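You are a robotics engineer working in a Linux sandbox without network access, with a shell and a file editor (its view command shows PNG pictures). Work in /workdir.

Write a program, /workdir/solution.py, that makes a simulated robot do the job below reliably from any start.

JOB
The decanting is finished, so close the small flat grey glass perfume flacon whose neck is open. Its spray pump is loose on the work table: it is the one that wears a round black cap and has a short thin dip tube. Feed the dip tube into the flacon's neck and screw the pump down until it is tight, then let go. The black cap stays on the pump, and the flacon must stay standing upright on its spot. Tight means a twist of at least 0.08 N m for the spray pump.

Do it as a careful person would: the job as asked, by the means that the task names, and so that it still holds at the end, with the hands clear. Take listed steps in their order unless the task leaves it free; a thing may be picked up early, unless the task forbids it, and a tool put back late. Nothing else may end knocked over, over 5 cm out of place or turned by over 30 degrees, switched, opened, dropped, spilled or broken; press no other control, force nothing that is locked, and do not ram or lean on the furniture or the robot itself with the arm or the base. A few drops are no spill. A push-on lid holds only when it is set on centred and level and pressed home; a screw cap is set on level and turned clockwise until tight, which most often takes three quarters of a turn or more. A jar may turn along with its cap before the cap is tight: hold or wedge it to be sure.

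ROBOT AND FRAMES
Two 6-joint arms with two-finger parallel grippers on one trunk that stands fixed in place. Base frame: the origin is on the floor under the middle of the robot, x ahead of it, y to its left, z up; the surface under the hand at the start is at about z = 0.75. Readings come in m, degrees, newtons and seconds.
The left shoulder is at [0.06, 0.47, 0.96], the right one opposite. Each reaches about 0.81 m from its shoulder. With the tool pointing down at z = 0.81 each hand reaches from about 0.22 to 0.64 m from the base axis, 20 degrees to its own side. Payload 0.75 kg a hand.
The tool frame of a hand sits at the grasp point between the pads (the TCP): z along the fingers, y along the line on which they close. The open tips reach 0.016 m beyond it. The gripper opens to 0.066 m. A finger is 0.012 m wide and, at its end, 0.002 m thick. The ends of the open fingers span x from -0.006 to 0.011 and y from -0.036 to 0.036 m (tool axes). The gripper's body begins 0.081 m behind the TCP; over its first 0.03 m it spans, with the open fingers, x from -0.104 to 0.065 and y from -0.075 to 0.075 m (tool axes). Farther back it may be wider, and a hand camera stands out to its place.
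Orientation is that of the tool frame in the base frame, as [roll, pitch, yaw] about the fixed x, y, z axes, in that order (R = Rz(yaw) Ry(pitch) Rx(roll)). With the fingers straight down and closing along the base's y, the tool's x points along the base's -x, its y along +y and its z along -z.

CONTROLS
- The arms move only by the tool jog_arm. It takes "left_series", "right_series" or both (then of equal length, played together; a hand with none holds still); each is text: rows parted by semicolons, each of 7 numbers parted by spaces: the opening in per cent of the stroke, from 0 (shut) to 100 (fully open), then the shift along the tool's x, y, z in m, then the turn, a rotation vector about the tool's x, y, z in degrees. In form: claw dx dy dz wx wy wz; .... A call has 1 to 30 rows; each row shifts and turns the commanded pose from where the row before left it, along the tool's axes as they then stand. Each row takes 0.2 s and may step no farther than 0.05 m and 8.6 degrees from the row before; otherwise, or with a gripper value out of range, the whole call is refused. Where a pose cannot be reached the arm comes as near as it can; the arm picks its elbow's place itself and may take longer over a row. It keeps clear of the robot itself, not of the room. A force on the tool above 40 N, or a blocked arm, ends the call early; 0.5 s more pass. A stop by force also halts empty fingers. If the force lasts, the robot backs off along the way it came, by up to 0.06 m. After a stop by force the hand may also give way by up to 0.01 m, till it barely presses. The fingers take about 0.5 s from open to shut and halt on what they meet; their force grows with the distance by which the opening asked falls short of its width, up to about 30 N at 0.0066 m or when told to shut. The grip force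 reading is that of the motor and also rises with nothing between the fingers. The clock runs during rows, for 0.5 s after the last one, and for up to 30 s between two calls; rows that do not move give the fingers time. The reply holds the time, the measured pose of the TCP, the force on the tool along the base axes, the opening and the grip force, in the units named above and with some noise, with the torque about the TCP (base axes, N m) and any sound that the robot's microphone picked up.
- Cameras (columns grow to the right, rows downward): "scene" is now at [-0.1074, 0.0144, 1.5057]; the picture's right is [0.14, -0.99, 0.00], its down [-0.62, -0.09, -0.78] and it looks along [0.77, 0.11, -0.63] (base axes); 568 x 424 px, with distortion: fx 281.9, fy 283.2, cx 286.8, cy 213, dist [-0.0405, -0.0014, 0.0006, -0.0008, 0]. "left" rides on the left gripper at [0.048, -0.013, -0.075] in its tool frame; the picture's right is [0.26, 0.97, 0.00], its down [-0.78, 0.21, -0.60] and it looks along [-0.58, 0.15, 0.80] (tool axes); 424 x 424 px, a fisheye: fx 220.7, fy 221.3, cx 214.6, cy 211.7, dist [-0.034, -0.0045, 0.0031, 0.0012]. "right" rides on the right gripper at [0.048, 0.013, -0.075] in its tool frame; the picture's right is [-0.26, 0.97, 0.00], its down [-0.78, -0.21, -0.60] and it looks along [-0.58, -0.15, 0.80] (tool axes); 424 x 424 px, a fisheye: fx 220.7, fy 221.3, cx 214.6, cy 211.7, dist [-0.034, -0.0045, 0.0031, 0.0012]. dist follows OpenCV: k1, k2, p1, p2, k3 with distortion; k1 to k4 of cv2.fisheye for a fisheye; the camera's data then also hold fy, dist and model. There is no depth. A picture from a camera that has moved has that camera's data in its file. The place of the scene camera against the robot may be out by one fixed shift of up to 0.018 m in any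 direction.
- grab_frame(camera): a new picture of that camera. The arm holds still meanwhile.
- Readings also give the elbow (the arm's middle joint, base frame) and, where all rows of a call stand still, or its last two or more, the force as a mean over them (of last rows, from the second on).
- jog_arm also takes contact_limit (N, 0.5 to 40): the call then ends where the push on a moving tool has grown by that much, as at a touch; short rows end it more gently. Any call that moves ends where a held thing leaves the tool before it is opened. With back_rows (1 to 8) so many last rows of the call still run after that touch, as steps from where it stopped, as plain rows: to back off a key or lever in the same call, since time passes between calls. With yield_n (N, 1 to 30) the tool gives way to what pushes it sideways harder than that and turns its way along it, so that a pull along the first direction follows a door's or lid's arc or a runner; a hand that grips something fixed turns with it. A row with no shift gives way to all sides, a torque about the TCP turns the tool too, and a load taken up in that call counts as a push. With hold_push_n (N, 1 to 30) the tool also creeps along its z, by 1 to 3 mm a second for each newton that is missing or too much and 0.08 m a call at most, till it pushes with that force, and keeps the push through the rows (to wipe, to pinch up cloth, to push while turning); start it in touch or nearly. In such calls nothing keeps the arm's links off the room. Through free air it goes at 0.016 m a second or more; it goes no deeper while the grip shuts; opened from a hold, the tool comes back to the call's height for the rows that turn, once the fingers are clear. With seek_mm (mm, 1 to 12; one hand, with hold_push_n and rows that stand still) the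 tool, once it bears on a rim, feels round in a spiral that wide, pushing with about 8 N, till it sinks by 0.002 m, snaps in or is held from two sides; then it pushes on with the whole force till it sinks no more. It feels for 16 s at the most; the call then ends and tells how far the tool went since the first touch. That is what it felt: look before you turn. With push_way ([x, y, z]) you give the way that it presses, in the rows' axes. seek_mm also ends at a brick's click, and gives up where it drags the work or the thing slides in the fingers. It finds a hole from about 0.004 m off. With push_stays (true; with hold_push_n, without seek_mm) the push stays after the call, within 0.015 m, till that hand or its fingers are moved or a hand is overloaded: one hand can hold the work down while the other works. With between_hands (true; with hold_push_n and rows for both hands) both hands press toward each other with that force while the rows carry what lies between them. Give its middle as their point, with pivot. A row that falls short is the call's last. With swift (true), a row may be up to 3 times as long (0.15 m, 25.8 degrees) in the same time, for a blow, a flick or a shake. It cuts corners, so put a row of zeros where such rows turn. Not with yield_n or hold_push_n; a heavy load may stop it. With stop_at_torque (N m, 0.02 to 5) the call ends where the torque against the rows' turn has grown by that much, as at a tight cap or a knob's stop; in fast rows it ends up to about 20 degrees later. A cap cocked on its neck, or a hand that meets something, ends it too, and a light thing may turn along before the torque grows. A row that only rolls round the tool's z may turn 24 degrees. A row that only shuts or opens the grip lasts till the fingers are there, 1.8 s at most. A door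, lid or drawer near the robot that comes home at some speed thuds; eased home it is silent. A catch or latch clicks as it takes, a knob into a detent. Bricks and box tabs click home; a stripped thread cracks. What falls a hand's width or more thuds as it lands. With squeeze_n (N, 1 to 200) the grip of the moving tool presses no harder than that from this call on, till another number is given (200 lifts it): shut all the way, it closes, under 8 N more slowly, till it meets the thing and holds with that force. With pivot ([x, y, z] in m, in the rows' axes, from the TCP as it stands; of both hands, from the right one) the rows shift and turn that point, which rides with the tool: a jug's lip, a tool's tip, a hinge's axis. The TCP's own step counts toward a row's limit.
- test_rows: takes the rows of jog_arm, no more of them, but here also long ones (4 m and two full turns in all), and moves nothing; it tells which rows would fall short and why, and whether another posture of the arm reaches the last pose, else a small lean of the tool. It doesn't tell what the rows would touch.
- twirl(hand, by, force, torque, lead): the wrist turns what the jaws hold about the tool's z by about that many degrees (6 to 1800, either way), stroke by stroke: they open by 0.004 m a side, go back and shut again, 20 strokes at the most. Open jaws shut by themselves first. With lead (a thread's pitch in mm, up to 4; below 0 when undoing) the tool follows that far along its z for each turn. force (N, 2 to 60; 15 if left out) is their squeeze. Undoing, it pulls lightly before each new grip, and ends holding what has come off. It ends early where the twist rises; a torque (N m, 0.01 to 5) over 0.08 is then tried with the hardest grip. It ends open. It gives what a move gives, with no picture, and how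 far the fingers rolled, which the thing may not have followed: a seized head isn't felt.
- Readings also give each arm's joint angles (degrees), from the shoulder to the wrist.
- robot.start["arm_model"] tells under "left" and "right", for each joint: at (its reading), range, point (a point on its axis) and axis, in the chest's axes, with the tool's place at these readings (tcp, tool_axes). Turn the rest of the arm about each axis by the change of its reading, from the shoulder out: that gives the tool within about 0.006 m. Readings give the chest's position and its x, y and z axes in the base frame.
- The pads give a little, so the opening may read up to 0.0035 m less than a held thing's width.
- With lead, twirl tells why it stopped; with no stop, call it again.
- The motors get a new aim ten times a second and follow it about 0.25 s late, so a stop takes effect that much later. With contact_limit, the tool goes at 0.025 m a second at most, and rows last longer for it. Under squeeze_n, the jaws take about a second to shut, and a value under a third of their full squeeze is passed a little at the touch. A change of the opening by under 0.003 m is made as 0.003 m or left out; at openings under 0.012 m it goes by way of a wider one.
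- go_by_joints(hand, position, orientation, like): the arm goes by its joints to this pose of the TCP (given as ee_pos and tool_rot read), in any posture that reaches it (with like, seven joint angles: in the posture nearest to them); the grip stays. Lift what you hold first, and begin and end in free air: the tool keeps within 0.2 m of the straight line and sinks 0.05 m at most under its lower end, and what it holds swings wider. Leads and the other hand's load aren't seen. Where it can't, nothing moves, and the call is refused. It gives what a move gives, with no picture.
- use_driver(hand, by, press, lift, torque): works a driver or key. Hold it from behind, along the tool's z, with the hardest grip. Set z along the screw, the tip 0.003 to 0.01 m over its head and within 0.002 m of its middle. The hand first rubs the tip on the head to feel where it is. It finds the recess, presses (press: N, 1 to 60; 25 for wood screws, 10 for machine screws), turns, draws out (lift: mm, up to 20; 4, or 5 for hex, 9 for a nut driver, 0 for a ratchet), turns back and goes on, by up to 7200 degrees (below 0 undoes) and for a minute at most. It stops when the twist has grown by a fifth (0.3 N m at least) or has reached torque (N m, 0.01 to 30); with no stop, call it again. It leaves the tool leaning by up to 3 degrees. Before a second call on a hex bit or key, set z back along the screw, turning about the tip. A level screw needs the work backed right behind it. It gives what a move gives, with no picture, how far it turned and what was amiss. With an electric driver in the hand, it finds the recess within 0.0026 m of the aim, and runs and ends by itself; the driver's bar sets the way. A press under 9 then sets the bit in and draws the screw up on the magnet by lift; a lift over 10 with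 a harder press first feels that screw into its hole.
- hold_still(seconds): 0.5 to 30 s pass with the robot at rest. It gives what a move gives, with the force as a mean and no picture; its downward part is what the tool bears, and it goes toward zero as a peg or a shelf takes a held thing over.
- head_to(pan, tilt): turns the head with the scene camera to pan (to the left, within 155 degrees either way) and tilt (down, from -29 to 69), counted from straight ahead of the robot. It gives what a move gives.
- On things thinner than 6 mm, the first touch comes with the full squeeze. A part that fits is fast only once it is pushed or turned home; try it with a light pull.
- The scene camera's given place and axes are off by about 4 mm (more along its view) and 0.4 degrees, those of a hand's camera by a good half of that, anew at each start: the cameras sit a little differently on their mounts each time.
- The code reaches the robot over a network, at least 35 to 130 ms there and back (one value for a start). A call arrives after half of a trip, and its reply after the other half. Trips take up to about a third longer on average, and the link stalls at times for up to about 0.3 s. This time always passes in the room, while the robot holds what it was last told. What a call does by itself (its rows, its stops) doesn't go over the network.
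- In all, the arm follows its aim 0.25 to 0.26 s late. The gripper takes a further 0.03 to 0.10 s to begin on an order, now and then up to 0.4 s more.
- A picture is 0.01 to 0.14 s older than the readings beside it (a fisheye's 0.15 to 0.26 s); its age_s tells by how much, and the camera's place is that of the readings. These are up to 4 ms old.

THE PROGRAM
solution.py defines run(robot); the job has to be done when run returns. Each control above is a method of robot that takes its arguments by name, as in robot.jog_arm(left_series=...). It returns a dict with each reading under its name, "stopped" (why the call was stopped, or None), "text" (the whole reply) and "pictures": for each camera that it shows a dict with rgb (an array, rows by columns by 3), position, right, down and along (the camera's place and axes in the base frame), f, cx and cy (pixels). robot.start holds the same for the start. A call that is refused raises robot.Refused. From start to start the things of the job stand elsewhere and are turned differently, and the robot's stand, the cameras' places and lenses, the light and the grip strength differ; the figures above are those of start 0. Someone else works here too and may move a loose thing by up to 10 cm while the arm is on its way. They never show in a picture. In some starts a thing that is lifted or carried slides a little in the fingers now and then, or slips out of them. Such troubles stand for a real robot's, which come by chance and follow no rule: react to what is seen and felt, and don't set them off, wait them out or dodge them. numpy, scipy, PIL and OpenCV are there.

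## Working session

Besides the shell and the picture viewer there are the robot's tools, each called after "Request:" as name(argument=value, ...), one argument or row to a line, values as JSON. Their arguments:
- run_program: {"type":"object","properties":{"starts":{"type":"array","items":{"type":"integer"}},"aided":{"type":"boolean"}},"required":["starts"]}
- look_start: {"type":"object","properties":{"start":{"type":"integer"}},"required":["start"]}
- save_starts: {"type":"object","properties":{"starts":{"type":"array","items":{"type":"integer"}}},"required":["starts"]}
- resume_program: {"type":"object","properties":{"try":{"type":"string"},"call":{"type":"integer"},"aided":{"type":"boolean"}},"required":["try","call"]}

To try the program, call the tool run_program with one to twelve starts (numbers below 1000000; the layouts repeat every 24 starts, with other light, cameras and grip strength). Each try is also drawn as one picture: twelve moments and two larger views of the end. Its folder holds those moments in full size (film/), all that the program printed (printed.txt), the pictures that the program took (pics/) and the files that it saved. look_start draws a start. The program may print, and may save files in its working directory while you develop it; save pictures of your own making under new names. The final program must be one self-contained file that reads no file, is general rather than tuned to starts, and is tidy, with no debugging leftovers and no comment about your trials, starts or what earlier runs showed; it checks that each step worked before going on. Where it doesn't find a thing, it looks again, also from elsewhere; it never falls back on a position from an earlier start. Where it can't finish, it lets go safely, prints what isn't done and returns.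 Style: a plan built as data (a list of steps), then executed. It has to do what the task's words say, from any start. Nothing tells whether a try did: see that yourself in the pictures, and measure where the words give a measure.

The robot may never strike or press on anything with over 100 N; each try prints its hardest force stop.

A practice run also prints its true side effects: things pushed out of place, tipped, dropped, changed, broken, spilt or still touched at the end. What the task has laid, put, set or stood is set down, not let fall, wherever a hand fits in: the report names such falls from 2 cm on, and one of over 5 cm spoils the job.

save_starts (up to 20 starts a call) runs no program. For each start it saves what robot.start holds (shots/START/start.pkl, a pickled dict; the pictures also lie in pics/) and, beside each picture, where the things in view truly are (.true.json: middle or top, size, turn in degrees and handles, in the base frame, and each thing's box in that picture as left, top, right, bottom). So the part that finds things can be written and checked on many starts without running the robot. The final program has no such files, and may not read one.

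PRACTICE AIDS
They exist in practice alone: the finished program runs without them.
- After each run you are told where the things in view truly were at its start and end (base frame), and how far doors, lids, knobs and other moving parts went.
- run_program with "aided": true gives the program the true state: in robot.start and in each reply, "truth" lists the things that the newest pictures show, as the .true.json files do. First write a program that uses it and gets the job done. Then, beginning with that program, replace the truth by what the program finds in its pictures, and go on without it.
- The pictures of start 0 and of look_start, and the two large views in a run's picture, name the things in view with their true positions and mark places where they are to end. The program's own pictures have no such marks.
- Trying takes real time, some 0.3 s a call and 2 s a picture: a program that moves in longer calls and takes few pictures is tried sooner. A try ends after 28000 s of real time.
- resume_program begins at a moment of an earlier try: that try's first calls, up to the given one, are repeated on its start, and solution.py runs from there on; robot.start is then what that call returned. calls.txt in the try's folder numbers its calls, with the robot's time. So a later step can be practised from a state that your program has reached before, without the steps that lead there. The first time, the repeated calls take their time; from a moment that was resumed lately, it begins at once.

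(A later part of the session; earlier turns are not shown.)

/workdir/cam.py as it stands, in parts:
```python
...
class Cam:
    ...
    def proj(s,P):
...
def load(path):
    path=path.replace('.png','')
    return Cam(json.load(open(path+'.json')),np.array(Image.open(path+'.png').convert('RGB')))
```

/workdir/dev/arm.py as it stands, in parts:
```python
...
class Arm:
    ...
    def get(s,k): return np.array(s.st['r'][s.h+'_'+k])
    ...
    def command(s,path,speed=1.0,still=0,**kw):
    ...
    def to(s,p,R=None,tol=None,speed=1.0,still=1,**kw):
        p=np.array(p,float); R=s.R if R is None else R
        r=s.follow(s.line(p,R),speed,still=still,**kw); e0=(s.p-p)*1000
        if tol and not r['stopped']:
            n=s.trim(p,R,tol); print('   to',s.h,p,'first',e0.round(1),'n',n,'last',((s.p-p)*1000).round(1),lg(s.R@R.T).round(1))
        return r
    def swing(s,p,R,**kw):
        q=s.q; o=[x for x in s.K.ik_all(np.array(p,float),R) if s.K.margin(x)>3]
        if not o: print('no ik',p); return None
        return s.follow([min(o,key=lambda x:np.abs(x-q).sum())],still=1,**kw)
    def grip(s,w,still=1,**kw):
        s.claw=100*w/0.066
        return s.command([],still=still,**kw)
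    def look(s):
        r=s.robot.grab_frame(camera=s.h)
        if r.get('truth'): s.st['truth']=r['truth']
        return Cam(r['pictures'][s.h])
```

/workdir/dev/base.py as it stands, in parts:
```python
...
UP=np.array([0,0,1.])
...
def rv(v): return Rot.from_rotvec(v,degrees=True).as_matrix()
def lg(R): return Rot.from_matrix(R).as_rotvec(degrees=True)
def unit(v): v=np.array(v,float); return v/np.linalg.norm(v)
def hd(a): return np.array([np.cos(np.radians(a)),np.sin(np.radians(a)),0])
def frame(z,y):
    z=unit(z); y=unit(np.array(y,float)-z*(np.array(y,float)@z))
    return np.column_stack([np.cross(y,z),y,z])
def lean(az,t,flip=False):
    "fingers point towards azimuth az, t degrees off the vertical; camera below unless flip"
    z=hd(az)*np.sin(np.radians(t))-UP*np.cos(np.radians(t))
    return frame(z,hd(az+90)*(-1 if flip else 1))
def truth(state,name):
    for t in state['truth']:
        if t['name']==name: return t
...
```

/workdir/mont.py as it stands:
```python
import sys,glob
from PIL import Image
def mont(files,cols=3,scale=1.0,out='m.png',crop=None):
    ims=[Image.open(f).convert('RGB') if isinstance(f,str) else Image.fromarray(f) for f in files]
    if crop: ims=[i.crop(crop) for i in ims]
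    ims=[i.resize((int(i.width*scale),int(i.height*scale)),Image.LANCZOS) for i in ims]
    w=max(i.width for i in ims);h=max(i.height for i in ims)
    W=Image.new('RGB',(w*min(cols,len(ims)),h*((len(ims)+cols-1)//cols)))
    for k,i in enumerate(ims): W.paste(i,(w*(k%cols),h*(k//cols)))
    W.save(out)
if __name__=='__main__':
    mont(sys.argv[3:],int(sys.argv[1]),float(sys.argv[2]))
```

View /workdir/m.png

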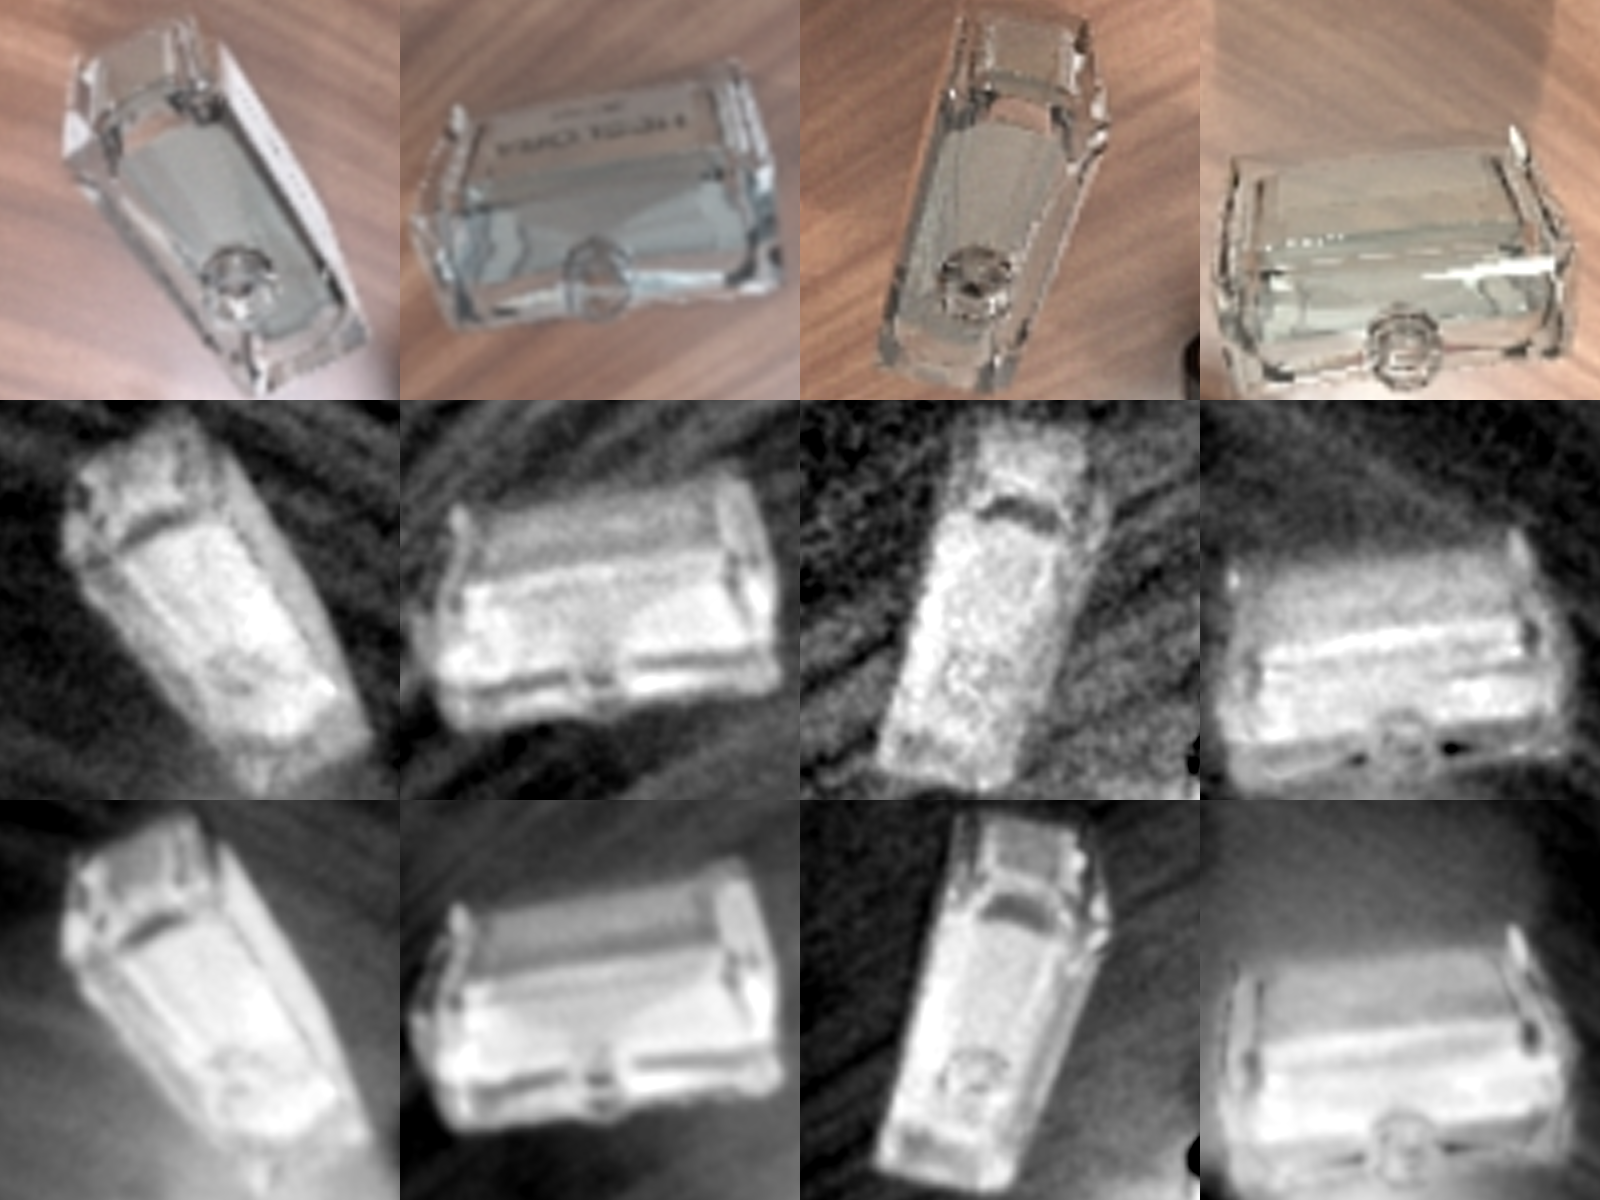

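```bash
cd /workdir; cat > an3.py <<'E'
from cam import *
from mont import mont
import glob
def rect(f,P,half=0.042,n=420):
    C=load(f); a=P-C.p; a/=np.linalg.norm(a); r=np.cross(a,[0,0,1]); r/=np.linalg.norm(r); d=np.cross(a,r)
    g=np.linspace(-half,half,n); X=P+g[None,:,None]*r+g[:,None,None]*d
    uv=C.proj(X).astype(np.float32)
    return cv2.remap(C.rgb,uv[...,0],uv[...,1],cv2.INTER_CUBIC)
if __name__=='__main__':
    o=[]
    for run,P,n in (('007_start10',[0.441,-0.063,0.776],['034_right','037_right','062_left','064_left']),('007_start4',[0.444,0.059,0.776],['038_right','040_right','067_left','069_left'])):
        o+=[rect(f'runs/{run}/pics/{k}',np.array(P)) for k in n]
    mont(o,4)
E
python3 an3.py
```

```text
(no output)
```

View /workdir/m.png

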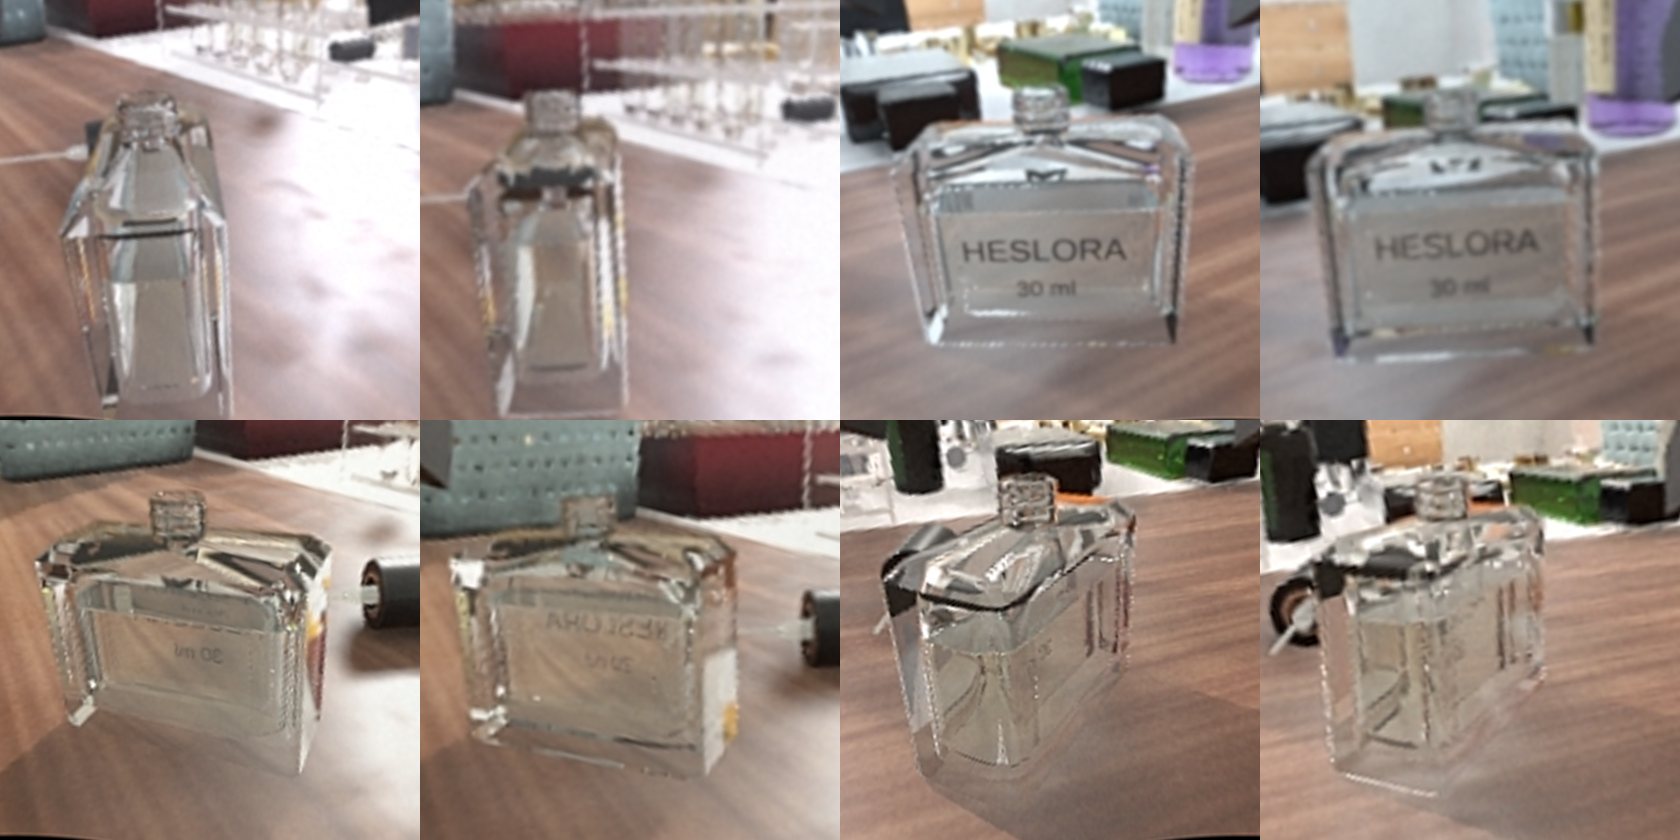

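```bash
cd /workdir; cat > dev/vis.py <<'E'
def ring(r,z,n=24):
    a=np.arange(n)*2*np.pi/n; return np.column_stack([r*np.cos(a),r*np.sin(a),np.full(n,z)])
def octagon(a,b,c,z):
    return np.array([[sx*x,sy*y,z] for sx in(1,-1) for sy in(1,-1) for x,y in((a,b-c),(a-c,b))])
CAP=np.vstack([ring(0.011,-0.014),ring(0.011,0.0135)])
BODY=np.vstack([octagon(0.027,0.0115,0.003,-0.052),octagon(0.027,0.0115,0.003,-0.012),octagon(0.0235,0.009,0.0025,-0.008)])
def outline(V,eye,n=64):
    "points on the silhouette of a convex shape seen from eye, with outward steps of one radian"
    v=unit(V.mean(0)-eye); e1=unit(np.cross(v,[0.3,0.5,0.81])); e2=np.cross(v,e1)
    D=V-eye; uv=np.column_stack([D@e1,D@e2])/(D@v)[:,None]
    h=cv2.convexHull(uv.astype(np.float32),returnPoints=False).ravel(); h2=np.roll(h,-1)
    E=uv[h2]-uv[h]; L=np.linalg.norm(E,axis=1); S=np.r_[0,np.cumsum(L)]; t=(np.arange(n)+.5)/n*S[-1]
    k=np.searchsorted(S,t)-1; f=((t-S[k])/L[k])[:,None]; P=V[h[k]]*(1-f)+V[h2[k]]*f
    N=np.cross(V[h2[k]]-V[h[k]],P-eye); N/=np.linalg.norm(N,axis=1)[:,None]
    N*=np.sign(((P-V.mean(0))*N).sum(1))[:,None]
    return P,N*np.linalg.norm(P-eye,axis=1)[:,None]
class View:
    def __init__(s,cam):
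        s.c=cam; s.rgb=cam.rgb.astype(np.float32); s.cache={}; s.px=1/cam.K[0,0]
    def layer(s,name,blur):
        if (name,blur) not in s.cache:
            l=np.log(cv2.GaussianBlur(s.rgb,(0,0),blur)+10)
            w={'red':[1,0,0],'blue':[0,0,1],'grey':[-2,2.6,-0.6],'lum':[.33,.34,.33],'pale':[-1,0,1]}[name]
            s.cache[name,blur]=l@np.float32(w)
        return s.cache[name,blur]
    def at(s,name,blur,uv):
        return cv2.remap(s.layer(name,blur),uv.astype(np.float32),None,cv2.INTER_LINEAR,borderMode=cv2.BORDER_REPLICATE)
    def spots(s,P,p,R):
        return s.c.proj(p[:,None]+np.einsum('nij,kj->nki',R,P))
    def across(s,P,N,p,R):
        "pixels of the points for a batch of poses, and their unit normals in the picture"
        uv=s.spots(P,p,R); m=len(p)//2
        n=s.spots(P+N*s.px,p[:1],R[:1])-uv[:1]
        return uv,n/np.linalg.norm(n,axis=2,keepdims=True)
def pump_score(V,p,R,w,parts=False):
    eye=R[0].T@(V.c.p-p[0]); P,N=outline(CAP,eye); uv,n=V.across(P,N,p,R); b=0.6*w
    d=V.at('red',b,uv+n*w)-V.at('red',b,uv-n*w); cap=np.tanh(d/0.5).mean(1)
    z=np.r_[np.linspace(0.024,0.046,12),0.0485,0.050,0.052]; T=np.outer(z,UP); side=unit(np.cross(UP,eye))*np.linalg.norm(eye)
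    uv,n=V.across(T,side[None],p,R); k=w+0.0012/(np.linalg.norm(eye)*V.px)
    r=0
    for name in ('blue','pale'):
        r=r+V.at(name,b,uv)-np.maximum(V.at(name,b,uv+n*k),V.at(name,b,uv-n*k))
    r=np.tanh(r/0.3); tube=r[:,:12].mean(1); end=np.maximum(r[:,12:],0).mean(1)
    return (cap,tube) if parts else cap+0.6*tube-0.2*end
def flacon_score(V,p,R,w,parts=False):
    eye=R[0].T@(V.c.p-p[0]); P,N=outline(BODY,eye,96); uv,n=V.across(P,N,p,R); b=0.6*w
    d=V.at('grey',b,uv-n*w)-V.at('grey',b,uv+n*w); body=np.tanh(d/0.2).mean(1)
    e=np.abs(V.at('lum',b,uv+n*w*.8)-V.at('lum',b,uv-n*w*.8)); edge=np.tanh(e/0.2).mean(1)
    return (body,edge) if parts else body+0.3*edge
def poses(X,p0,R0): return p0+X[:,:3],Rot.from_rotvec(X[:,3:],degrees=True).as_matrix()@R0
def fit(score,V,p0,R0,spread,prior,widths=(4,4,2.5,2.5,2.5,1.5,1.5,1.5,1.5,1.5,1.5,1.5),n=300):
    "spread, prior: 6x6 square roots"
    rng=np.random.default_rng(0); m=np.zeros(6); C=spread@spread.T; Pi=np.linalg.inv(prior)
    for w in widths:
        X=m+rng.standard_normal((n,6))@np.linalg.cholesky(C+1e-14*np.eye(6)).T; X[0]=m
        s=score(V,*poses(X,p0,R0),w)-0.004*((X@Pi.T)**2).sum(1)
        E=X[np.argsort(-s)[:n//10]]; D=E-m; m=E.mean(0); C=0.3*C+0.7*D.T@D/len(E)
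    p,R=poses(m[None],p0,R0)
    return p[0],R[0],[float(x[0]) for x in score(V,p,R,widths[-1],True)]
def draw(V,V3,p,R,extra=(),half=0.045,n=360):
    C=V.c; P=p+R@V3.mean(0); a=unit(P-C.p); r=unit(np.cross(a,UP)); d=np.cross(a,r)
    g=np.linspace(-half,half,n); uv=C.proj(P+g[None,:,None]*r+g[:,None,None]*d).astype(np.float32)
    im=cv2.remap(C.rgb,uv[...,0],uv[...,1],cv2.INTER_CUBIC)
    for Q,col in [(outline(V3,R.T@(C.p-p),50)[0],(0,255,0))]+[(e,(0,0,255)) for e in extra]:
        D=p+Q@R.T-C.p; D=D/(D@a)[:,None]*np.linalg.norm(P-C.p)
        for x,y in zip(D@r,D@d): cv2.circle(im,(int((x+half)/2/half*(n-1)*16),int((y+half)/2/half*(n-1)*16)),14,col,-1,cv2.LINE_AA,4)
    return im
E
cat > t1.py <<'E'
for f in ('base','vis'): exec(open(f'dev/{f}.py').read())
from cam import load
from mont import mont
import time
o=[]
for run,F,yaw,P,nf,npu in (('007_start10',[0.441,-0.063,0.802],-121,[0.474,0.02,0.761],['024_right','049_left','017_right','052_left'],['014_right','042_left']),('007_start4',[0.444,0.059,0.802],131,[0.524,0.07,0.761],['024_right','055_left','026_right','058_left'],['014_right','046_left'])):
    for k in nf:
        V=View(load(f'runs/{run}/pics/{k}')); t=time.time()
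        p,R,s=fit(flacon_score,V,np.array(F),rv([0,0,yaw]),np.diag([.008,.008,.004,.5,.5,5]),np.diag([.02,.02,.01,3,3,20]),widths=(6,6,6,4,4,4))
        p,R,s=fit(flacon_score,V,p,R,np.diag([.002,.002,.004,2,2,2]),np.diag([.02,.02,.01,3,3,20]))
        print(k,((p-F)*1000).round(1),lg(R@rv([0,0,-yaw])).round(1),np.round(s,2),round(time.time()-t,2)); o.append(draw(V,BODY,p,R,[ring(0.0052,0,12)]))
    for k in npu:
        V=View(load(f'runs/{run}/pics/{k}')); R0=frame(hd(156),UP)
        p,R,s=fit(pump_score,V,np.array(P),R0,np.diag([.008,.008,.004,.5,.5,5]),np.diag([.02,.02,.01,3,3,20]),widths=(6,6,6,4,4,4))
        p,R,s=fit(pump_score,V,p,R,np.diag([.002,.002,.004,2,2,3]),np.diag([.02,.02,.01,3,3,20]))
        print(k,((p-P)*1000).round(1),R[:,2],np.round(s,2)); o.append(draw(V,CAP,p,R,[np.outer([0.022,0.035,0.047],UP)],half=0.055))
mont(o,4)
E
python3 t1.py
```

```text
024_right [-5.5 -1.9  0.3] [ 4.5 -4.2  5.6] [0.46 0.6 ] 0.1
049_left [ 0.5  2.4 -2.4] [-2.2 -6.3  4.2] [0.56 0.48] 0.08
017_right [-3.7 -3.5 -0.8] [ 3.2 -4.3  6.9] [0.54 0.45] 0.08
052_left [ 3.  -3.4 -4.2] [-1.2  0.5  8.9] [0.39 0.42] 0.08
014_right [-2.   2.  -1.7] [-0.9303  0.3628 -0.0538] [0.63 0.89]
042_left [  4.6  -1.4 -10. ] [-0.9421  0.3325 -0.0443] [0.51 0.97]
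024_right [ 3.1  0.7 -2.3] [ 4.8 -4.9  3. ] [0.3  0.46] 0.08
055_left [ 1.8 -5.4 -1.5] [-3.6 -2.  -0.3] [0.58 0.52] 0.08
026_right [ 6.3  1.3 -5.5] [ 4.9 -2.2  4.5] [0.29 0.44] 0.08
058_left [ 6.   5.4 -1.1] [-1.9 -2.9  1. ] [0.37 0.46] 0.08
014_right [ 6.   1.9 -3.9] [-0.9306  0.3643 -0.0355] [0.67 0.85]
046_left [ 3.2 -7.2 -3.3] [-0.923   0.3792 -0.0651] [0.57 0.99]
```

View /workdir/m.png

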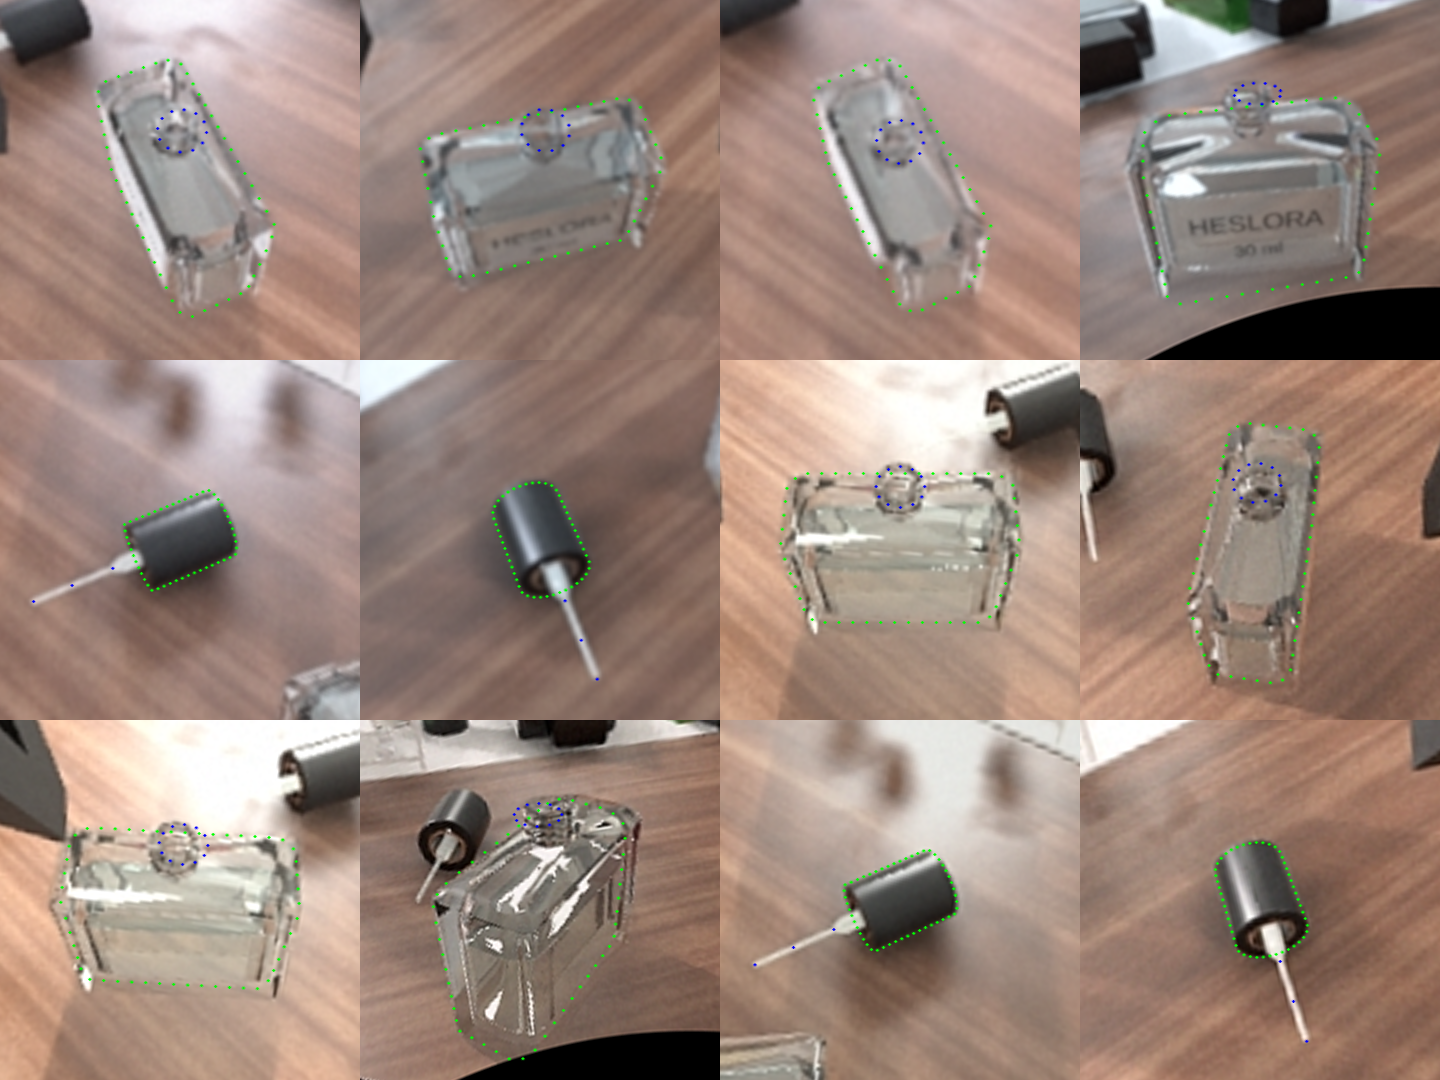

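```bash
cd /workdir; cat > dev/exp1.py <<'E'
def see_pump(H,c,a,wide=True):
    V=View(H.look()); R=frame(a,V.c.p-c); p=c
    if wide: p,R,s=fit(pump_score,V,p,R,np.diag([.008,.008,.004,.5,.5,5]),np.diag([.02,.02,.01,3,3,20]),widths=(8,8,6,6,4,4))
    p,R,s=fit(pump_score,V,p,R,np.diag([.002,.002,.003,2,2,3]),np.diag([.02,.02,.01,4,4,20]))
    print(' pump',p,R[:,2],np.round(s,2),'tool',(H.R.T@(p-H.p)*1000).round(1),H.R.T@R[:,2]); return p,R[:,2]
def show(st):
    for n in ('small perfume flacon','round flacon cap','spray pump'):
        t=truth(st,n); print('    T',n[:14],t and (t['centre'],t['yaw'],t['tilt']),end='')
    print()
def pick(H,c,a,alpha,deep):
    for k,h in enumerate((0.045,0.018,0)):
        R=lean(np.degrees(np.arctan2(a[1],a[0])),alpha,True); p=c-R[:,2]*deep+UP*h
        if k==0: H.swing(p+UP*0.03,R)
        H.to(p,R,tol=0.0015 if h else 0.001)
        c,a=see_pump(H,c,a,k==0)
    r=H.grip(0,squeeze_n=20); print('grip',H.get('gripper_width'),H.get('grip_force'))
    H.to(H.p+UP*0.025); c,a=see_pump(H,c+UP*0.025,a,False); show(H.st)
    return H.R.T@(c-H.p),H.R.T@a
def run(robot):
    st={'r':robot.start,'truth':robot.start['truth']}; L=Arm(robot,'left',st); A=Arm(robot,'right',st)
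    F=np.array(truth(st,'small perfume flacon')['centre']); yaw=truth(st,'small perfume flacon')['yaw']; P=np.array(truth(st,'round flacon cap')['centre'])
    H=L; H.claw=70
    g,ga=pick(H,P,hd(156),-14,0.009)
    H.to(H.p+[-0.02,0.12,0]); Q=np.array([0.35,0.19,0.761]); R=H.R
    H.to(Q-R@g+UP*0.012,R)
    for i in range(7):
        H.to(H.p-UP*0.003,free=False); print('down',H.p+H.R@g,H.get('ft_force'),H.qc-H.q)
        if H.get('ft_force')[2]>11: break
    c=H.p+H.R@g; a=H.R@ga
    H.grip(0.045,still=2); H.to(H.p+UP*0.04); c,a=see_pump(H,c,a); show(st)
    g,ga=pick(H,c,a,28,0.009)
    H.to(H.p+UP*0.07)
    az=-50; t=np.degrees(np.arctan2(ga[0],ga[2])); R=lean(az,t); N=F+UP*0.026; print('lean',t)
    A.swing(N+UP*0.03-hd(45)*0.075,lean(45,35))
    H.swing(N+UP*0.065-R@g,R)
    for h in (0.060,0.053,0.053,0.046,0.038,0.030,0.022,0.016):
        A.look(); show(st)
        c=np.array(truth(st,'round flacon cap')['centre']); m=np.array(truth(st,'spray pump')['centre']); N=np.array(truth(st,'small perfume flacon')['centre'])+UP*0.026
        tip=c+(m-c)*min(0.047,c[2]-N[2])/0.025
        d=N-tip; d[2]=N[2]+h-c[2]; print('h',h,d*1000)
        H.to(H.p+d,R,tol=0.001); print(H.get('ft_force'))
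    A.look(); see_pump(H,H.p+H.R@g,H.R@ga,False); show(st)
    print('t',st['r']['time'])
    pickle.dump((g,ga),open('g.pkl','wb'))
E
cat dev/base.py dev/kin.py dev/arm.py dev/vis.py dev/exp1.py > solution.py
```

```text
(no output)
```

Request:
run_program(
  starts=[22],
  aided=true,
)

```text
start 22: the program ran to its end; ended at 65 s after 70 calls; force stops 0; side effects: flacon grey overcap is still touched; picture: runs/008_start22/film.png
truly, at the start (base frame, m): small perfume flacon middle [0.34, 0.069, 0.776], turned 49.0 degrees; round flacon cap middle [0.474, 0.02, 0.76], turned -114.0 degrees; toner cap middle [0.601, -0.264, 0.918], turned 178.0 degrees; test tube middle [0.603, 0.167, 0.832], turned 90.0 degrees; flacon cap middle [0.583, -0.071, 0.764], turned 84.0 degrees; test tube middle [0.602, 0.142, 0.832], turned 90.0 degrees; flacon cap middle [0.579, -0.179, 0.764], turned 93.0 degrees; test tube middle [0.6, 0.117, 0.832], turned 90.0 degrees; test tube middle [0.596, 0.067, 0.832], turned 90.0 degrees; test tube middle [0.598, 0.092, 0.832], turned 90.0 degrees; toner bottle middle [0.601, -0.264, 0.835], turned 178.0 degrees; dropper cap middle [0.647, 0.0, 0.806], turned 125.0 degrees; sample cap middle [0.633, -0.239, 0.815], turned 90.0 degrees; large storage basket middle [0.476, 0.482, 0.83], turned 89.0 degrees; white wiping cloth middle [0.475, 0.42, 0.754], its own corners [[0.538, 0.364, 0.754], [0.52, 0.492, 0.754], [0.411, 0.477, 0.754], [0.429, 0.348, 0.755]], 100% lying open; black perfume flacon middle [0.636, -0.077, 0.764], turned 84.0 degrees
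truly, at the end (base frame, m): small perfume flacon middle [0.328, 0.043, 0.776], turned 41.0 degrees; round flacon cap middle [0.325, 0.046, 0.819], turned 174.0 degrees; spray pump middle [0.328, 0.043, 0.794], turned 174.0 degrees; test tube middle [0.596, 0.067, 0.832], turned 90.0 degrees; test tube middle [0.598, 0.092, 0.832], turned 90.0 degrees; test tube middle [0.6, 0.117, 0.832], turned 90.0 degrees; flacon cap middle [0.583, -0.071, 0.764], turned 84.0 degrees; test tube middle [0.602, 0.142, 0.832], turned 90.0 degrees; test tube rack middle [0.613, 0.104, 0.786], turned 86.0 degrees; test tube middle [0.603, 0.167, 0.832], turned 90.0 degrees; square sample cap middle [0.631, 0.14, 0.842], turned 86.0 degrees; yellow-capped sample vial middle [0.631, 0.14, 0.798], turned 86.0 degrees; dropper cap middle [0.647, 0.0, 0.806], turned 125.0 degrees; square sample cap middle [0.632, 0.165, 0.838], turned 98.0 degrees; dropper bottle middle [0.647, 0.0, 0.785], turned 125.0 degrees; red-capped sample vial middle [0.632, 0.165, 0.796], turned 98.0 degrees
3234 0.0574 0.8573] first [0.4 0.2 2. ] n 1 last [ 0.4  0.4 -0. ] [-0.5  0.1 -0. ]
[-2.6  5.9  7.4]
    T small perfume  ([0.328, 0.043, 0.776], 41.0, 0)    T round flacon c ([0.323, 0.05, 0.862], 175.0, 10)    T spray pump ([0.325, 0.047, 0.837], 175.0, 10)
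h 0.053 [ 1.24 -1.36 -7.  ]
   to left [0.325  0.0564 0.8503] first [-0.3  0.2 -0.1] n 0 last [-0.3  0.2 -0.1] [ 0.4 -0.1 -0. ]
[-4.7  7.2  7.6]
    T small perfume  ([0.328, 0.043, 0.776], 41.0, 0)    T round flacon c ([0.324, 0.049, 0.855], 174.0, 10)    T spray pump ([0.327, 0.046, 0.83], 174.0, 10)
h 0.053 [-1.64 -0.36  0.  ]
   to left [0.3231 0.0562 0.8502] first [ 0.7 -0.5 -0.1] n 0 last [ 0.7 -0.5 -0.1] [-0.1 -0.1 -0.1]
[ 2.5 -1.1  7.3]
    T small perfume  ([0.328, 0.043, 0.776], 41.0, 0)    T round flacon c ([0.322, 0.048, 0.855], 174.0, 10)    T spray pump ([0.325, 0.045, 0.83], 174.0, 10)
h 0.046 [ 0.36  0.64 -7.  ]
   to left [0.3242 0.0563 0.8431] first [-0.5 -1.2  0.5] n 3 last [0.2 0.6 0.3] [-0.4 -0.   0.3]
[-2.8  9.2  6.4]
    T small perfume  ([0.328, 0.043, 0.776], 41.0, 0)    T round flacon c ([0.323, 0.049, 0.848], 175.0, 10)    T spray pump ([0.326, 0.046, 0.823], 175.0, 10)
h 0.038 [-0.52 -0.48 -8.  ]
   to left [0.3239 0.0564 0.8354] first [-0.9 -1.5  1.4] n 3 last [-0.4  0.6 -0.4] [-0.1 -0.   0. ]
[ 1.9 -4.   3.9]
    T small perfume  ([0.328, 0.043, 0.776], 41.0, 0)    T round flacon c ([0.322, 0.05, 0.84], 174.0, 10)    T spray pump ([0.325, 0.046, 0.815], 174.0, 10)
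h 0.03 [ 1.44 -0.92 -8.  ]
   to left [0.3249 0.0561 0.827 ] first [-1.   0.   0.6] n 1 last [-0.8  0.   0.1] [ 0.1 -0.1 -0.1]
[-4.5  6.1  9.6]
    T small perfume  ([0.328, 0.043, 0.776], 41.0, 0)    T round flacon c ([0.323, 0.049, 0.832], 174.0, 10)    T spray pump ([0.325, 0.046, 0.807], 174.0, 10)
h 0.022 [ 2.6 -2.4 -8. ]
   to left [0.3267 0.0537 0.8191] first [-0.2  0.1  0.5] n 0 last [-0.2  0.1  0.5] [-0.4  0.2  0.1]
[-4.1  7.   9.3]
    T small perfume  ([0.328, 0.043, 0.776], 41.0, 0)    T round flacon c ([0.325, 0.046, 0.824], 175.0, 10)    T spray pump ([0.328, 0.043, 0.8], 175.0, 10)
h 0.016 [ 0.36 -0.36 -6.  ]
   to left [0.3269 0.0534 0.8136] first [ 0.8 -0.7  0.5] n 2 last [-0.4  0.2  0.6] [-0.3 -0.5  0.1]
[ 3.4 -3.6  6.6]
 pump [0.3328 0.0488 0.8106] [ 0.016  -0.0142 -0.9998] [0.74 0.55] tool [1.3 1.7 8.4] [ 0.9552 -0.0003  0.2959]
    T small perfume  ([0.328, 0.043, 0.776], 41.0, 0)    T round flacon c ([0.325, 0.046, 0.819], 174.0, 10)    T spray pump ([0.328, 0.043, 0.794], 174.0, 10)
t 64.7
```

```bash
cd /workdir; d=$(ls -d runs/* | tail -1); echo $d; cut -c1-200 $d/printed.txt | head -48; tail -1 $d/calls.txt
```

```text
runs/008_start22
   to left [0.472  0.0209 0.8137] first [-1.  -0.9 -0.8] n 1 last [ 0.5  0.4 -0. ] [ 0.4 -0.4 -0.3]
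 pump [0.4754 0.0293 0.7565] [-0.9091  0.4137 -0.0486] [0.5  0.99] tool [14.7  8.  55.3] [ 0.9802  0.0029 -0.1979]
   to left [0.4734 0.0302 0.7833] first [-1.  -3.2  1.7] n 3 last [-0.7 -0.9  0.5] [-0.   0.2 -0.3]
 pump [0.4765 0.0286 0.7549] [-0.9072  0.415  -0.0696] [0.58 1.  ] tool [ 3.2  1.  29. ] [ 0.9854 -0.0023 -0.1704]
   to left [0.4745 0.0295 0.7636] first [ 0.3 -3.7  6.1] n 3 last [ 0.2 -1.4  2.6] [-0.1 -0.2 -0.2]
 pump [0.477  0.0284 0.7562] [-0.9096  0.4144 -0.0299] [0.55 1.  ] tool [ 0.6  1.3 10.2] [ 0.9763 -0.0053 -0.2162]
grip 0.0203 20.3
 pump [0.4724 0.023  0.7834] [-0.9712  0.2313 -0.057 ] [ 0.25 -0.04] tool [ -3.8 -13.2  -6.3] [ 0.968  -0.1883 -0.1659]
    T small perfume  ([0.34, 0.069, 0.776], 49.0, 0)    T round flacon c ([0.476, 0.029, 0.772], -115.0, 91)    T spray pump ([0.454, 0.04, 0.773], -115.0, 91)
down [0.3514 0.1919 0.7749] [ 2.  -1.1  6. ] [ 0.2941  0.682   0.2686  0.6082 -0.1606 -0.4876]
down [0.3513 0.191  0.7732] [-1.7  4.2 11. ] [ 0.1958  0.8728  0.2833  0.5379 -0.2253 -0.4995]
down [0.3517 0.1906 0.7732] [-2.1  3.2 15.1] [ 0.1513  1.327   0.3242  0.5224 -0.6211 -0.576 ]
 pump [0.3559 0.2051 0.7564] [-0.9002  0.4326 -0.0493] [0.61 1.  ] tool [10.6  4.8 48. ] [ 0.98    0.0273 -0.1972]
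    T small perfume  ([0.34, 0.069, 0.776], 49.0, 0)    T round flacon c ([0.355, 0.195, 0.76], -115.0, 90)    T spray pump ([0.332, 0.206, 0.76], -115.0, 90)
   to left [0.3597 0.2033 0.8093] first [ 0.3 -0.1  1.2] n 0 last [ 0.3 -0.1  1.2] [ 0.1 -0.2  0.3]
 pump [0.3547 0.2026 0.7606] [-0.8976  0.4196  0.1349] [0.58 0.99] tool [-19.3  -3.   46.2] [ 0.9388 -0.0054  0.3444]
   to left [0.3585 0.2008 0.7865] first [ 0.4  1.3 -0.2] n 0 last [ 0.4  1.3 -0.2] [-0.  -0.1  0.3]
 pump [0.3556 0.202  0.7596] [-0.8923  0.4033  0.2026] [0.71 1.  ] tool [-9.9 -1.5 25. ] [ 0.9602 -0.0082  0.2791]
   to left [0.3595 0.2002 0.7675] first [-1.3  1.4  0.8] n 1 last [-0.3  0.2  0.8] [0.3 0.1 0.2]
 pump [0.3563 0.2019 0.759 ] [-0.894   0.3822  0.2341] [0.62 1.  ] tool [-1.5  0.1  9.7] [ 0.9673 -0.0158  0.253 ]
grip 0.0203 18.4
 pump [0.3554 0.2075 0.7786] [-0.9003  0.3768  0.2177] [0.71 1.  ] tool [-0.   1.7  9.4] [ 0.9584 -0.0283  0.284 ]
    T small perfume  ([0.34, 0.069, 0.776], 49.0, 0)    T round flacon c ([0.354, 0.201, 0.779], -114.0, 91)    T spray pump ([0.332, 0.212, 0.779], -114.0, 91)
lean 73.4955766121048
    T small perfume  ([0.328, 0.043, 0.776], 41.0, 0)    T round flacon c ([0.333, 0.069, 0.877], 175.0, 10)    T spray pump ([0.336, 0.065, 0.853], 175.0, 10)
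h 0.06 [-10.64 -18.48 -15.  ]
   to left [0.3234 0.0574 0.8573] first [0.4 0.2 2. ] n 1 last [ 0.4  0.4 -0. ] [-0.5  0.1 -0. ]
[-2.6  5.9  7.4]
    T small perfume  ([0.328, 0.043, 0.776], 41.0, 0)    T round flacon c ([0.323, 0.05, 0.862], 175.0, 10)    T spray pump ([0.325, 0.047, 0.837], 175.0, 10)
h 0.053 [ 1.24 -1.36 -7.  ]
   to left [0.325  0.0564 0.8503] first [-0.3  0.2 -0.1] n 0 last [-0.3  0.2 -0.1] [ 0.4 -0.1 -0. ]
[-4.7  7.2  7.6]
    T small perfume  ([0.328, 0.043, 0.776], 41.0, 0)    T round flacon c ([0.324, 0.049, 0.855], 174.0, 10)    T spray pump ([0.327, 0.046, 0.83], 174.0, 10)
h 0.053 [-1.64 -0.36  0.  ]
   to left [0.3231 0.0562 0.8502] first [ 0.7 -0.5 -0.1] n 0 last [ 0.7 -0.5 -0.1] [-0.1 -0.1 -0.1]
[ 2.5 -1.1  7.3]
    T small perfume  ([0.328, 0.043, 0.776], 41.0, 0)    T round flacon c ([0.322, 0.048, 0.855], 174.0, 10)    T spray pump ([0.325, 0.045, 0.83], 174.0, 10)
h 0.046 [ 0.36  0.64 -7.  ]
   to left [0.3242 0.0563 0.8431] first [-0.5 -1.2  0.5] n 3 last [0.2 0.6 0.3] [-0.4 -0.   0.3]
[-2.8  9.2  6.4]
    T small perfume  ([0.328, 0.043, 0.776], 41.0, 0)    T round flacon c ([0.323, 0.049, 0.848], 175.0, 10)    T spray pump ([0.326, 0.046, 0.823], 175.0, 10)
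h 0.038 [-0.52 -0.48 -8.  ]
   to left [0.3239 0.0564 0.8354] first [-0.9 -1.5  1.4] n 3 last [-0.4  0.6 -0.4] [-0.1 -0.   0. ]
[ 1.9 -4.   3.9]
    T small perfume  ([0.328, 0.043, 0.776], 41.0, 0)    T round flacon c ([0.322, 0.05, 0.84], 174.0, 10)    T spray pump ([0.325, 0.046, 0.815], 174.0, 10)
h 0.03 [ 1.44 -0.92 -8.  ]
   to left [0.3249 0.0561 0.827 ] first [-1.   0.   0.6] n 1 last [-0.8  0.   0.1] [ 0.1 -0.1 -0.1]
[-4.5  6.1  9.6]
70 64.8 s grab_frame
```

```bash
cd /workdir; tail -4 runs/008_start22/calls.txt; sed -n '1,/^def run/p' dev/exp1.py | head -n -1 > dev/exph.py; cat > dev/exp2.py <<'E'
def run(robot):
    print([k for k in robot.start if 'model' in k or 'chest' in k])
    st={'r':robot.start,'truth':robot.start.get('truth')}; L=Arm(robot,'left',st); A=Arm(robot,'right',st); H=L
    H.grip(0.04,still=3); A.look(); show(st); print(st['r']['text'][-200:])
    H.to(H.p+UP*0.05-H.R[:,2]*0.02); H.to(H.p+UP*0.04)
    A.to(A.p-hd(45)*0.05)
    c=np.array(truth(st,'round flacon cap')['centre']); R=lean(-110,0)
    H.swing(c+UP*0.08,R); a=-UP
    for h in (0.04,0.02):
        H.to(c+UP*h,R,tol=0.001); c,a=see_pump(H,c,a,h==0.04)
    H.to(c+UP*0.009,R,tol=0.0007); see_pump(H,c,a,False); A.look(); show(st)
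    print('t',st['r']['time'],H.q)
E
cat dev/base.py dev/kin.py dev/arm.py dev/vis.py dev/exph.py dev/exp2.py > solution.py
```

```text
67 63.8 s jog_arm
68 64.7 s jog_arm
69 64.8 s grab_frame
70 64.8 s grab_frame
```

Request:
resume_program(
  try="runs/008_start22",
  call=68,
  aided=true,
)

```text
start 22: the program ran to its end; ended at 86 s after 21 calls; force stops 3, the hardest at 40 N; side effects: none; picture: runs/009_start22/film.png
truly, at the start (base frame, m): small perfume flacon middle [0.34, 0.069, 0.776], turned 49.0 degrees; round flacon cap middle [0.474, 0.02, 0.76], turned -114.0 degrees; toner cap middle [0.601, -0.264, 0.918], turned 178.0 degrees; test tube middle [0.603, 0.167, 0.832], turned 90.0 degrees; flacon cap middle [0.583, -0.071, 0.764], turned 84.0 degrees; test tube middle [0.602, 0.142, 0.832], turned 90.0 degrees; flacon cap middle [0.579, -0.179, 0.764], turned 93.0 degrees; test tube middle [0.6, 0.117, 0.832], turned 90.0 degrees; test tube middle [0.596, 0.067, 0.832], turned 90.0 degrees; test tube middle [0.598, 0.092, 0.832], turned 90.0 degrees; toner bottle middle [0.601, -0.264, 0.835], turned 178.0 degrees; dropper cap middle [0.647, 0.0, 0.806], turned 125.0 degrees; sample cap middle [0.633, -0.239, 0.815], turned 90.0 degrees; large storage basket middle [0.476, 0.482, 0.83], turned 89.0 degrees; white wiping cloth middle [0.475, 0.42, 0.754], its own corners [[0.538, 0.364, 0.754], [0.52, 0.492, 0.754], [0.411, 0.477, 0.754], [0.429, 0.348, 0.755]], 100% lying open; black perfume flacon middle [0.636, -0.077, 0.764], turned 84.0 degrees
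truly, at the end (base frame, m): small perfume flacon middle [0.328, 0.043, 0.776], turned 41.0 degrees; round flacon cap middle [0.325, 0.045, 0.815], turned 176.0 degrees; test tube middle [0.596, 0.067, 0.832], turned 90.0 degrees; test tube middle [0.598, 0.092, 0.832], turned 90.0 degrees; flacon cap middle [0.583, -0.071, 0.764], turned 84.0 degrees; test tube middle [0.6, 0.117, 0.832], turned 90.0 degrees; test tube middle [0.602, 0.142, 0.832], turned 90.0 degrees; test tube rack middle [0.613, 0.104, 0.786], turned 86.0 degrees; test tube middle [0.603, 0.167, 0.832], turned 90.0 degrees; dropper cap middle [0.647, 0.0, 0.806], turned 125.0 degrees; dropper bottle middle [0.647, 0.0, 0.785], turned 125.0 degrees; flacon cap middle [0.579, -0.179, 0.764], turned 93.0 degrees; dropper cap middle [0.666, 0.035, 0.804], turned 120.0 degrees; black perfume flacon middle [0.636, -0.077, 0.764], turned 84.0 degrees; dropper bottle middle [0.666, 0.035, 0.783], turned 120.0 degrees; green perfume flacon middle [0.631, -0.176, 0.764], turned 93.0 degrees
['chest position', 'chest axes', 'arm_model']
    T small perfume  ([0.328, 0.043, 0.776], 41.0, 0)    T round flacon c ([0.325, 0.045, 0.815], 176.0, 13)    T spray pump None
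, 1.188]
left joints allow a turn about the tool's z of: [80.0, -180.0]
chest position: [-0.0, 0.0001, 0.96]
chest axes: [[1.0, 0.0, 0.0], [0.0, 1.0, 0.0], [0.0, 0.0, 1.0]]
head pan, tilt: [6.1, 57.2]
   to left [0.325 0.045 0.855] first [ 0.8 -8.1 14.6] n 3 last [-2.  -4.3  7.3] [-1.  -0.4  0.1]
 pump [0.325  0.0493 0.8045] [-0.0897 -0.1798 -0.9796] [0.76 0.  ] tool [ 9.6 -1.8 57.7] [-0.1859 -0.0352  0.9819]
  resync left stopped in row 2 (left hand): the force on the tool passed its limit at 40 N (the readings are from after the stop) (hand on the other arm); the commanded pose is now the measured one [-2.1407  7.9353  4.5402 -3.4182 -3.9725 -2.1947]
 pump [0.3253 0.0501 0.8073] [-0.0009 -0.2431 -0.97  ] [0.74 0.01] tool [11.4 -2.2 53.6] [-0.2099  0.0674  0.9754]
  resync left stopped in row 2 (left hand): the force on the tool passed its limit at 40 N (the readings are from after the stop) (hand on the other arm); the commanded pose is now the measured one [-1.3599  6.6212  2.4281 -3.7617  0.5236 -1.1358]
  resync left None [-0.725   6.3613  2.6573 -3.6414  0.2676 -1.1971]
  resync left stopped in row 2 (left hand): the force on the tool passed its limit at 40 N (the readings are from after the stop) (hand on the other arm); the commanded pose is now the measured one [-0.5653  5.5147  1.9617 -3.8819  0.3956 -1.188 ]
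  resync left None [-0.6861  6.3189  2.4331 -3.7883  0.2166 -1.486 ]
   to left [0.3253 0.0501 0.8163] first [ -0.6 -16.   31.3] n 3 last [ -2.9 -14.3  25.2] [-3.8 -0.6  1.1]
 pump [0.3261 0.0482 0.8064] [-0.0283 -0.2307 -0.9726] [ 0.83 -0.  ] tool [15.  -1.6 34.2] [-0.1693  0.0174  0.9854]
    T small perfume  ([0.328, 0.043, 0.776], 41.0, 0)    T round flacon c ([0.325, 0.045, 0.815], 176.0, 13)    T spray pump None
t 86.1 [ 58.2931  35.7647  79.4632   1.6436  61.2421 -51.3992]
```

```bash
cd /workdir; cat > dev/exp2.py <<'E'
def run(robot):
    st={'r':robot.start,'truth':robot.start.get('truth')}; L=Arm(robot,'left',st); A=Arm(robot,'right',st); H=L
    H.grip(0.04,still=3); A.look(); show(st)
    H.to(H.p+UP*0.05-H.R[:,2]*0.02); H.to(H.p+UP*0.04)
    N=np.array([0.328,0.043,0.802])
    A.to(N+UP*0.01-hd(50)*0.075,lean(50,55))
    c=np.array(truth(st,'round flacon cap')['centre']); R=lean(-140,0)
    H.swing(c+UP*0.08,R); a=-UP
    for h in (0.04,0.02):
        H.to(c+UP*h,R,tol=0.001); c,a=see_pump(H,c,a,h==0.04)
    H.to(c+UP*0.009,R,tol=0.0007); see_pump(H,c,a,False); A.look(); show(st)
    print('t',st['r']['time'],H.q)
    H.grip(0,squeeze_n=15); A.look(); show(st); print(H.get('gripper_width'),H.get('ft_force'))
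    for i in range(3):
        H.to(H.p-UP*0.002,free=False); print(H.p,H.get('ft_force'),H.get('ft_torque'),H.qc-H.q)
    A.look(); show(st)
    for i in range(8):
        q=H.qc.copy(); q[5]-=20; r=H.command([q],still=1); print(i,H.p,H.get('ft_force'),H.get('ft_torque'),H.qc-H.q,r['text'].split('\n')[0][:150] if r['stopped'] else '')
        if i%2: A.look(); show(st)
E
cat dev/base.py dev/kin.py dev/arm.py dev/vis.py dev/exph.py dev/exp2.py > solution.py
```

```text
(no output)
```

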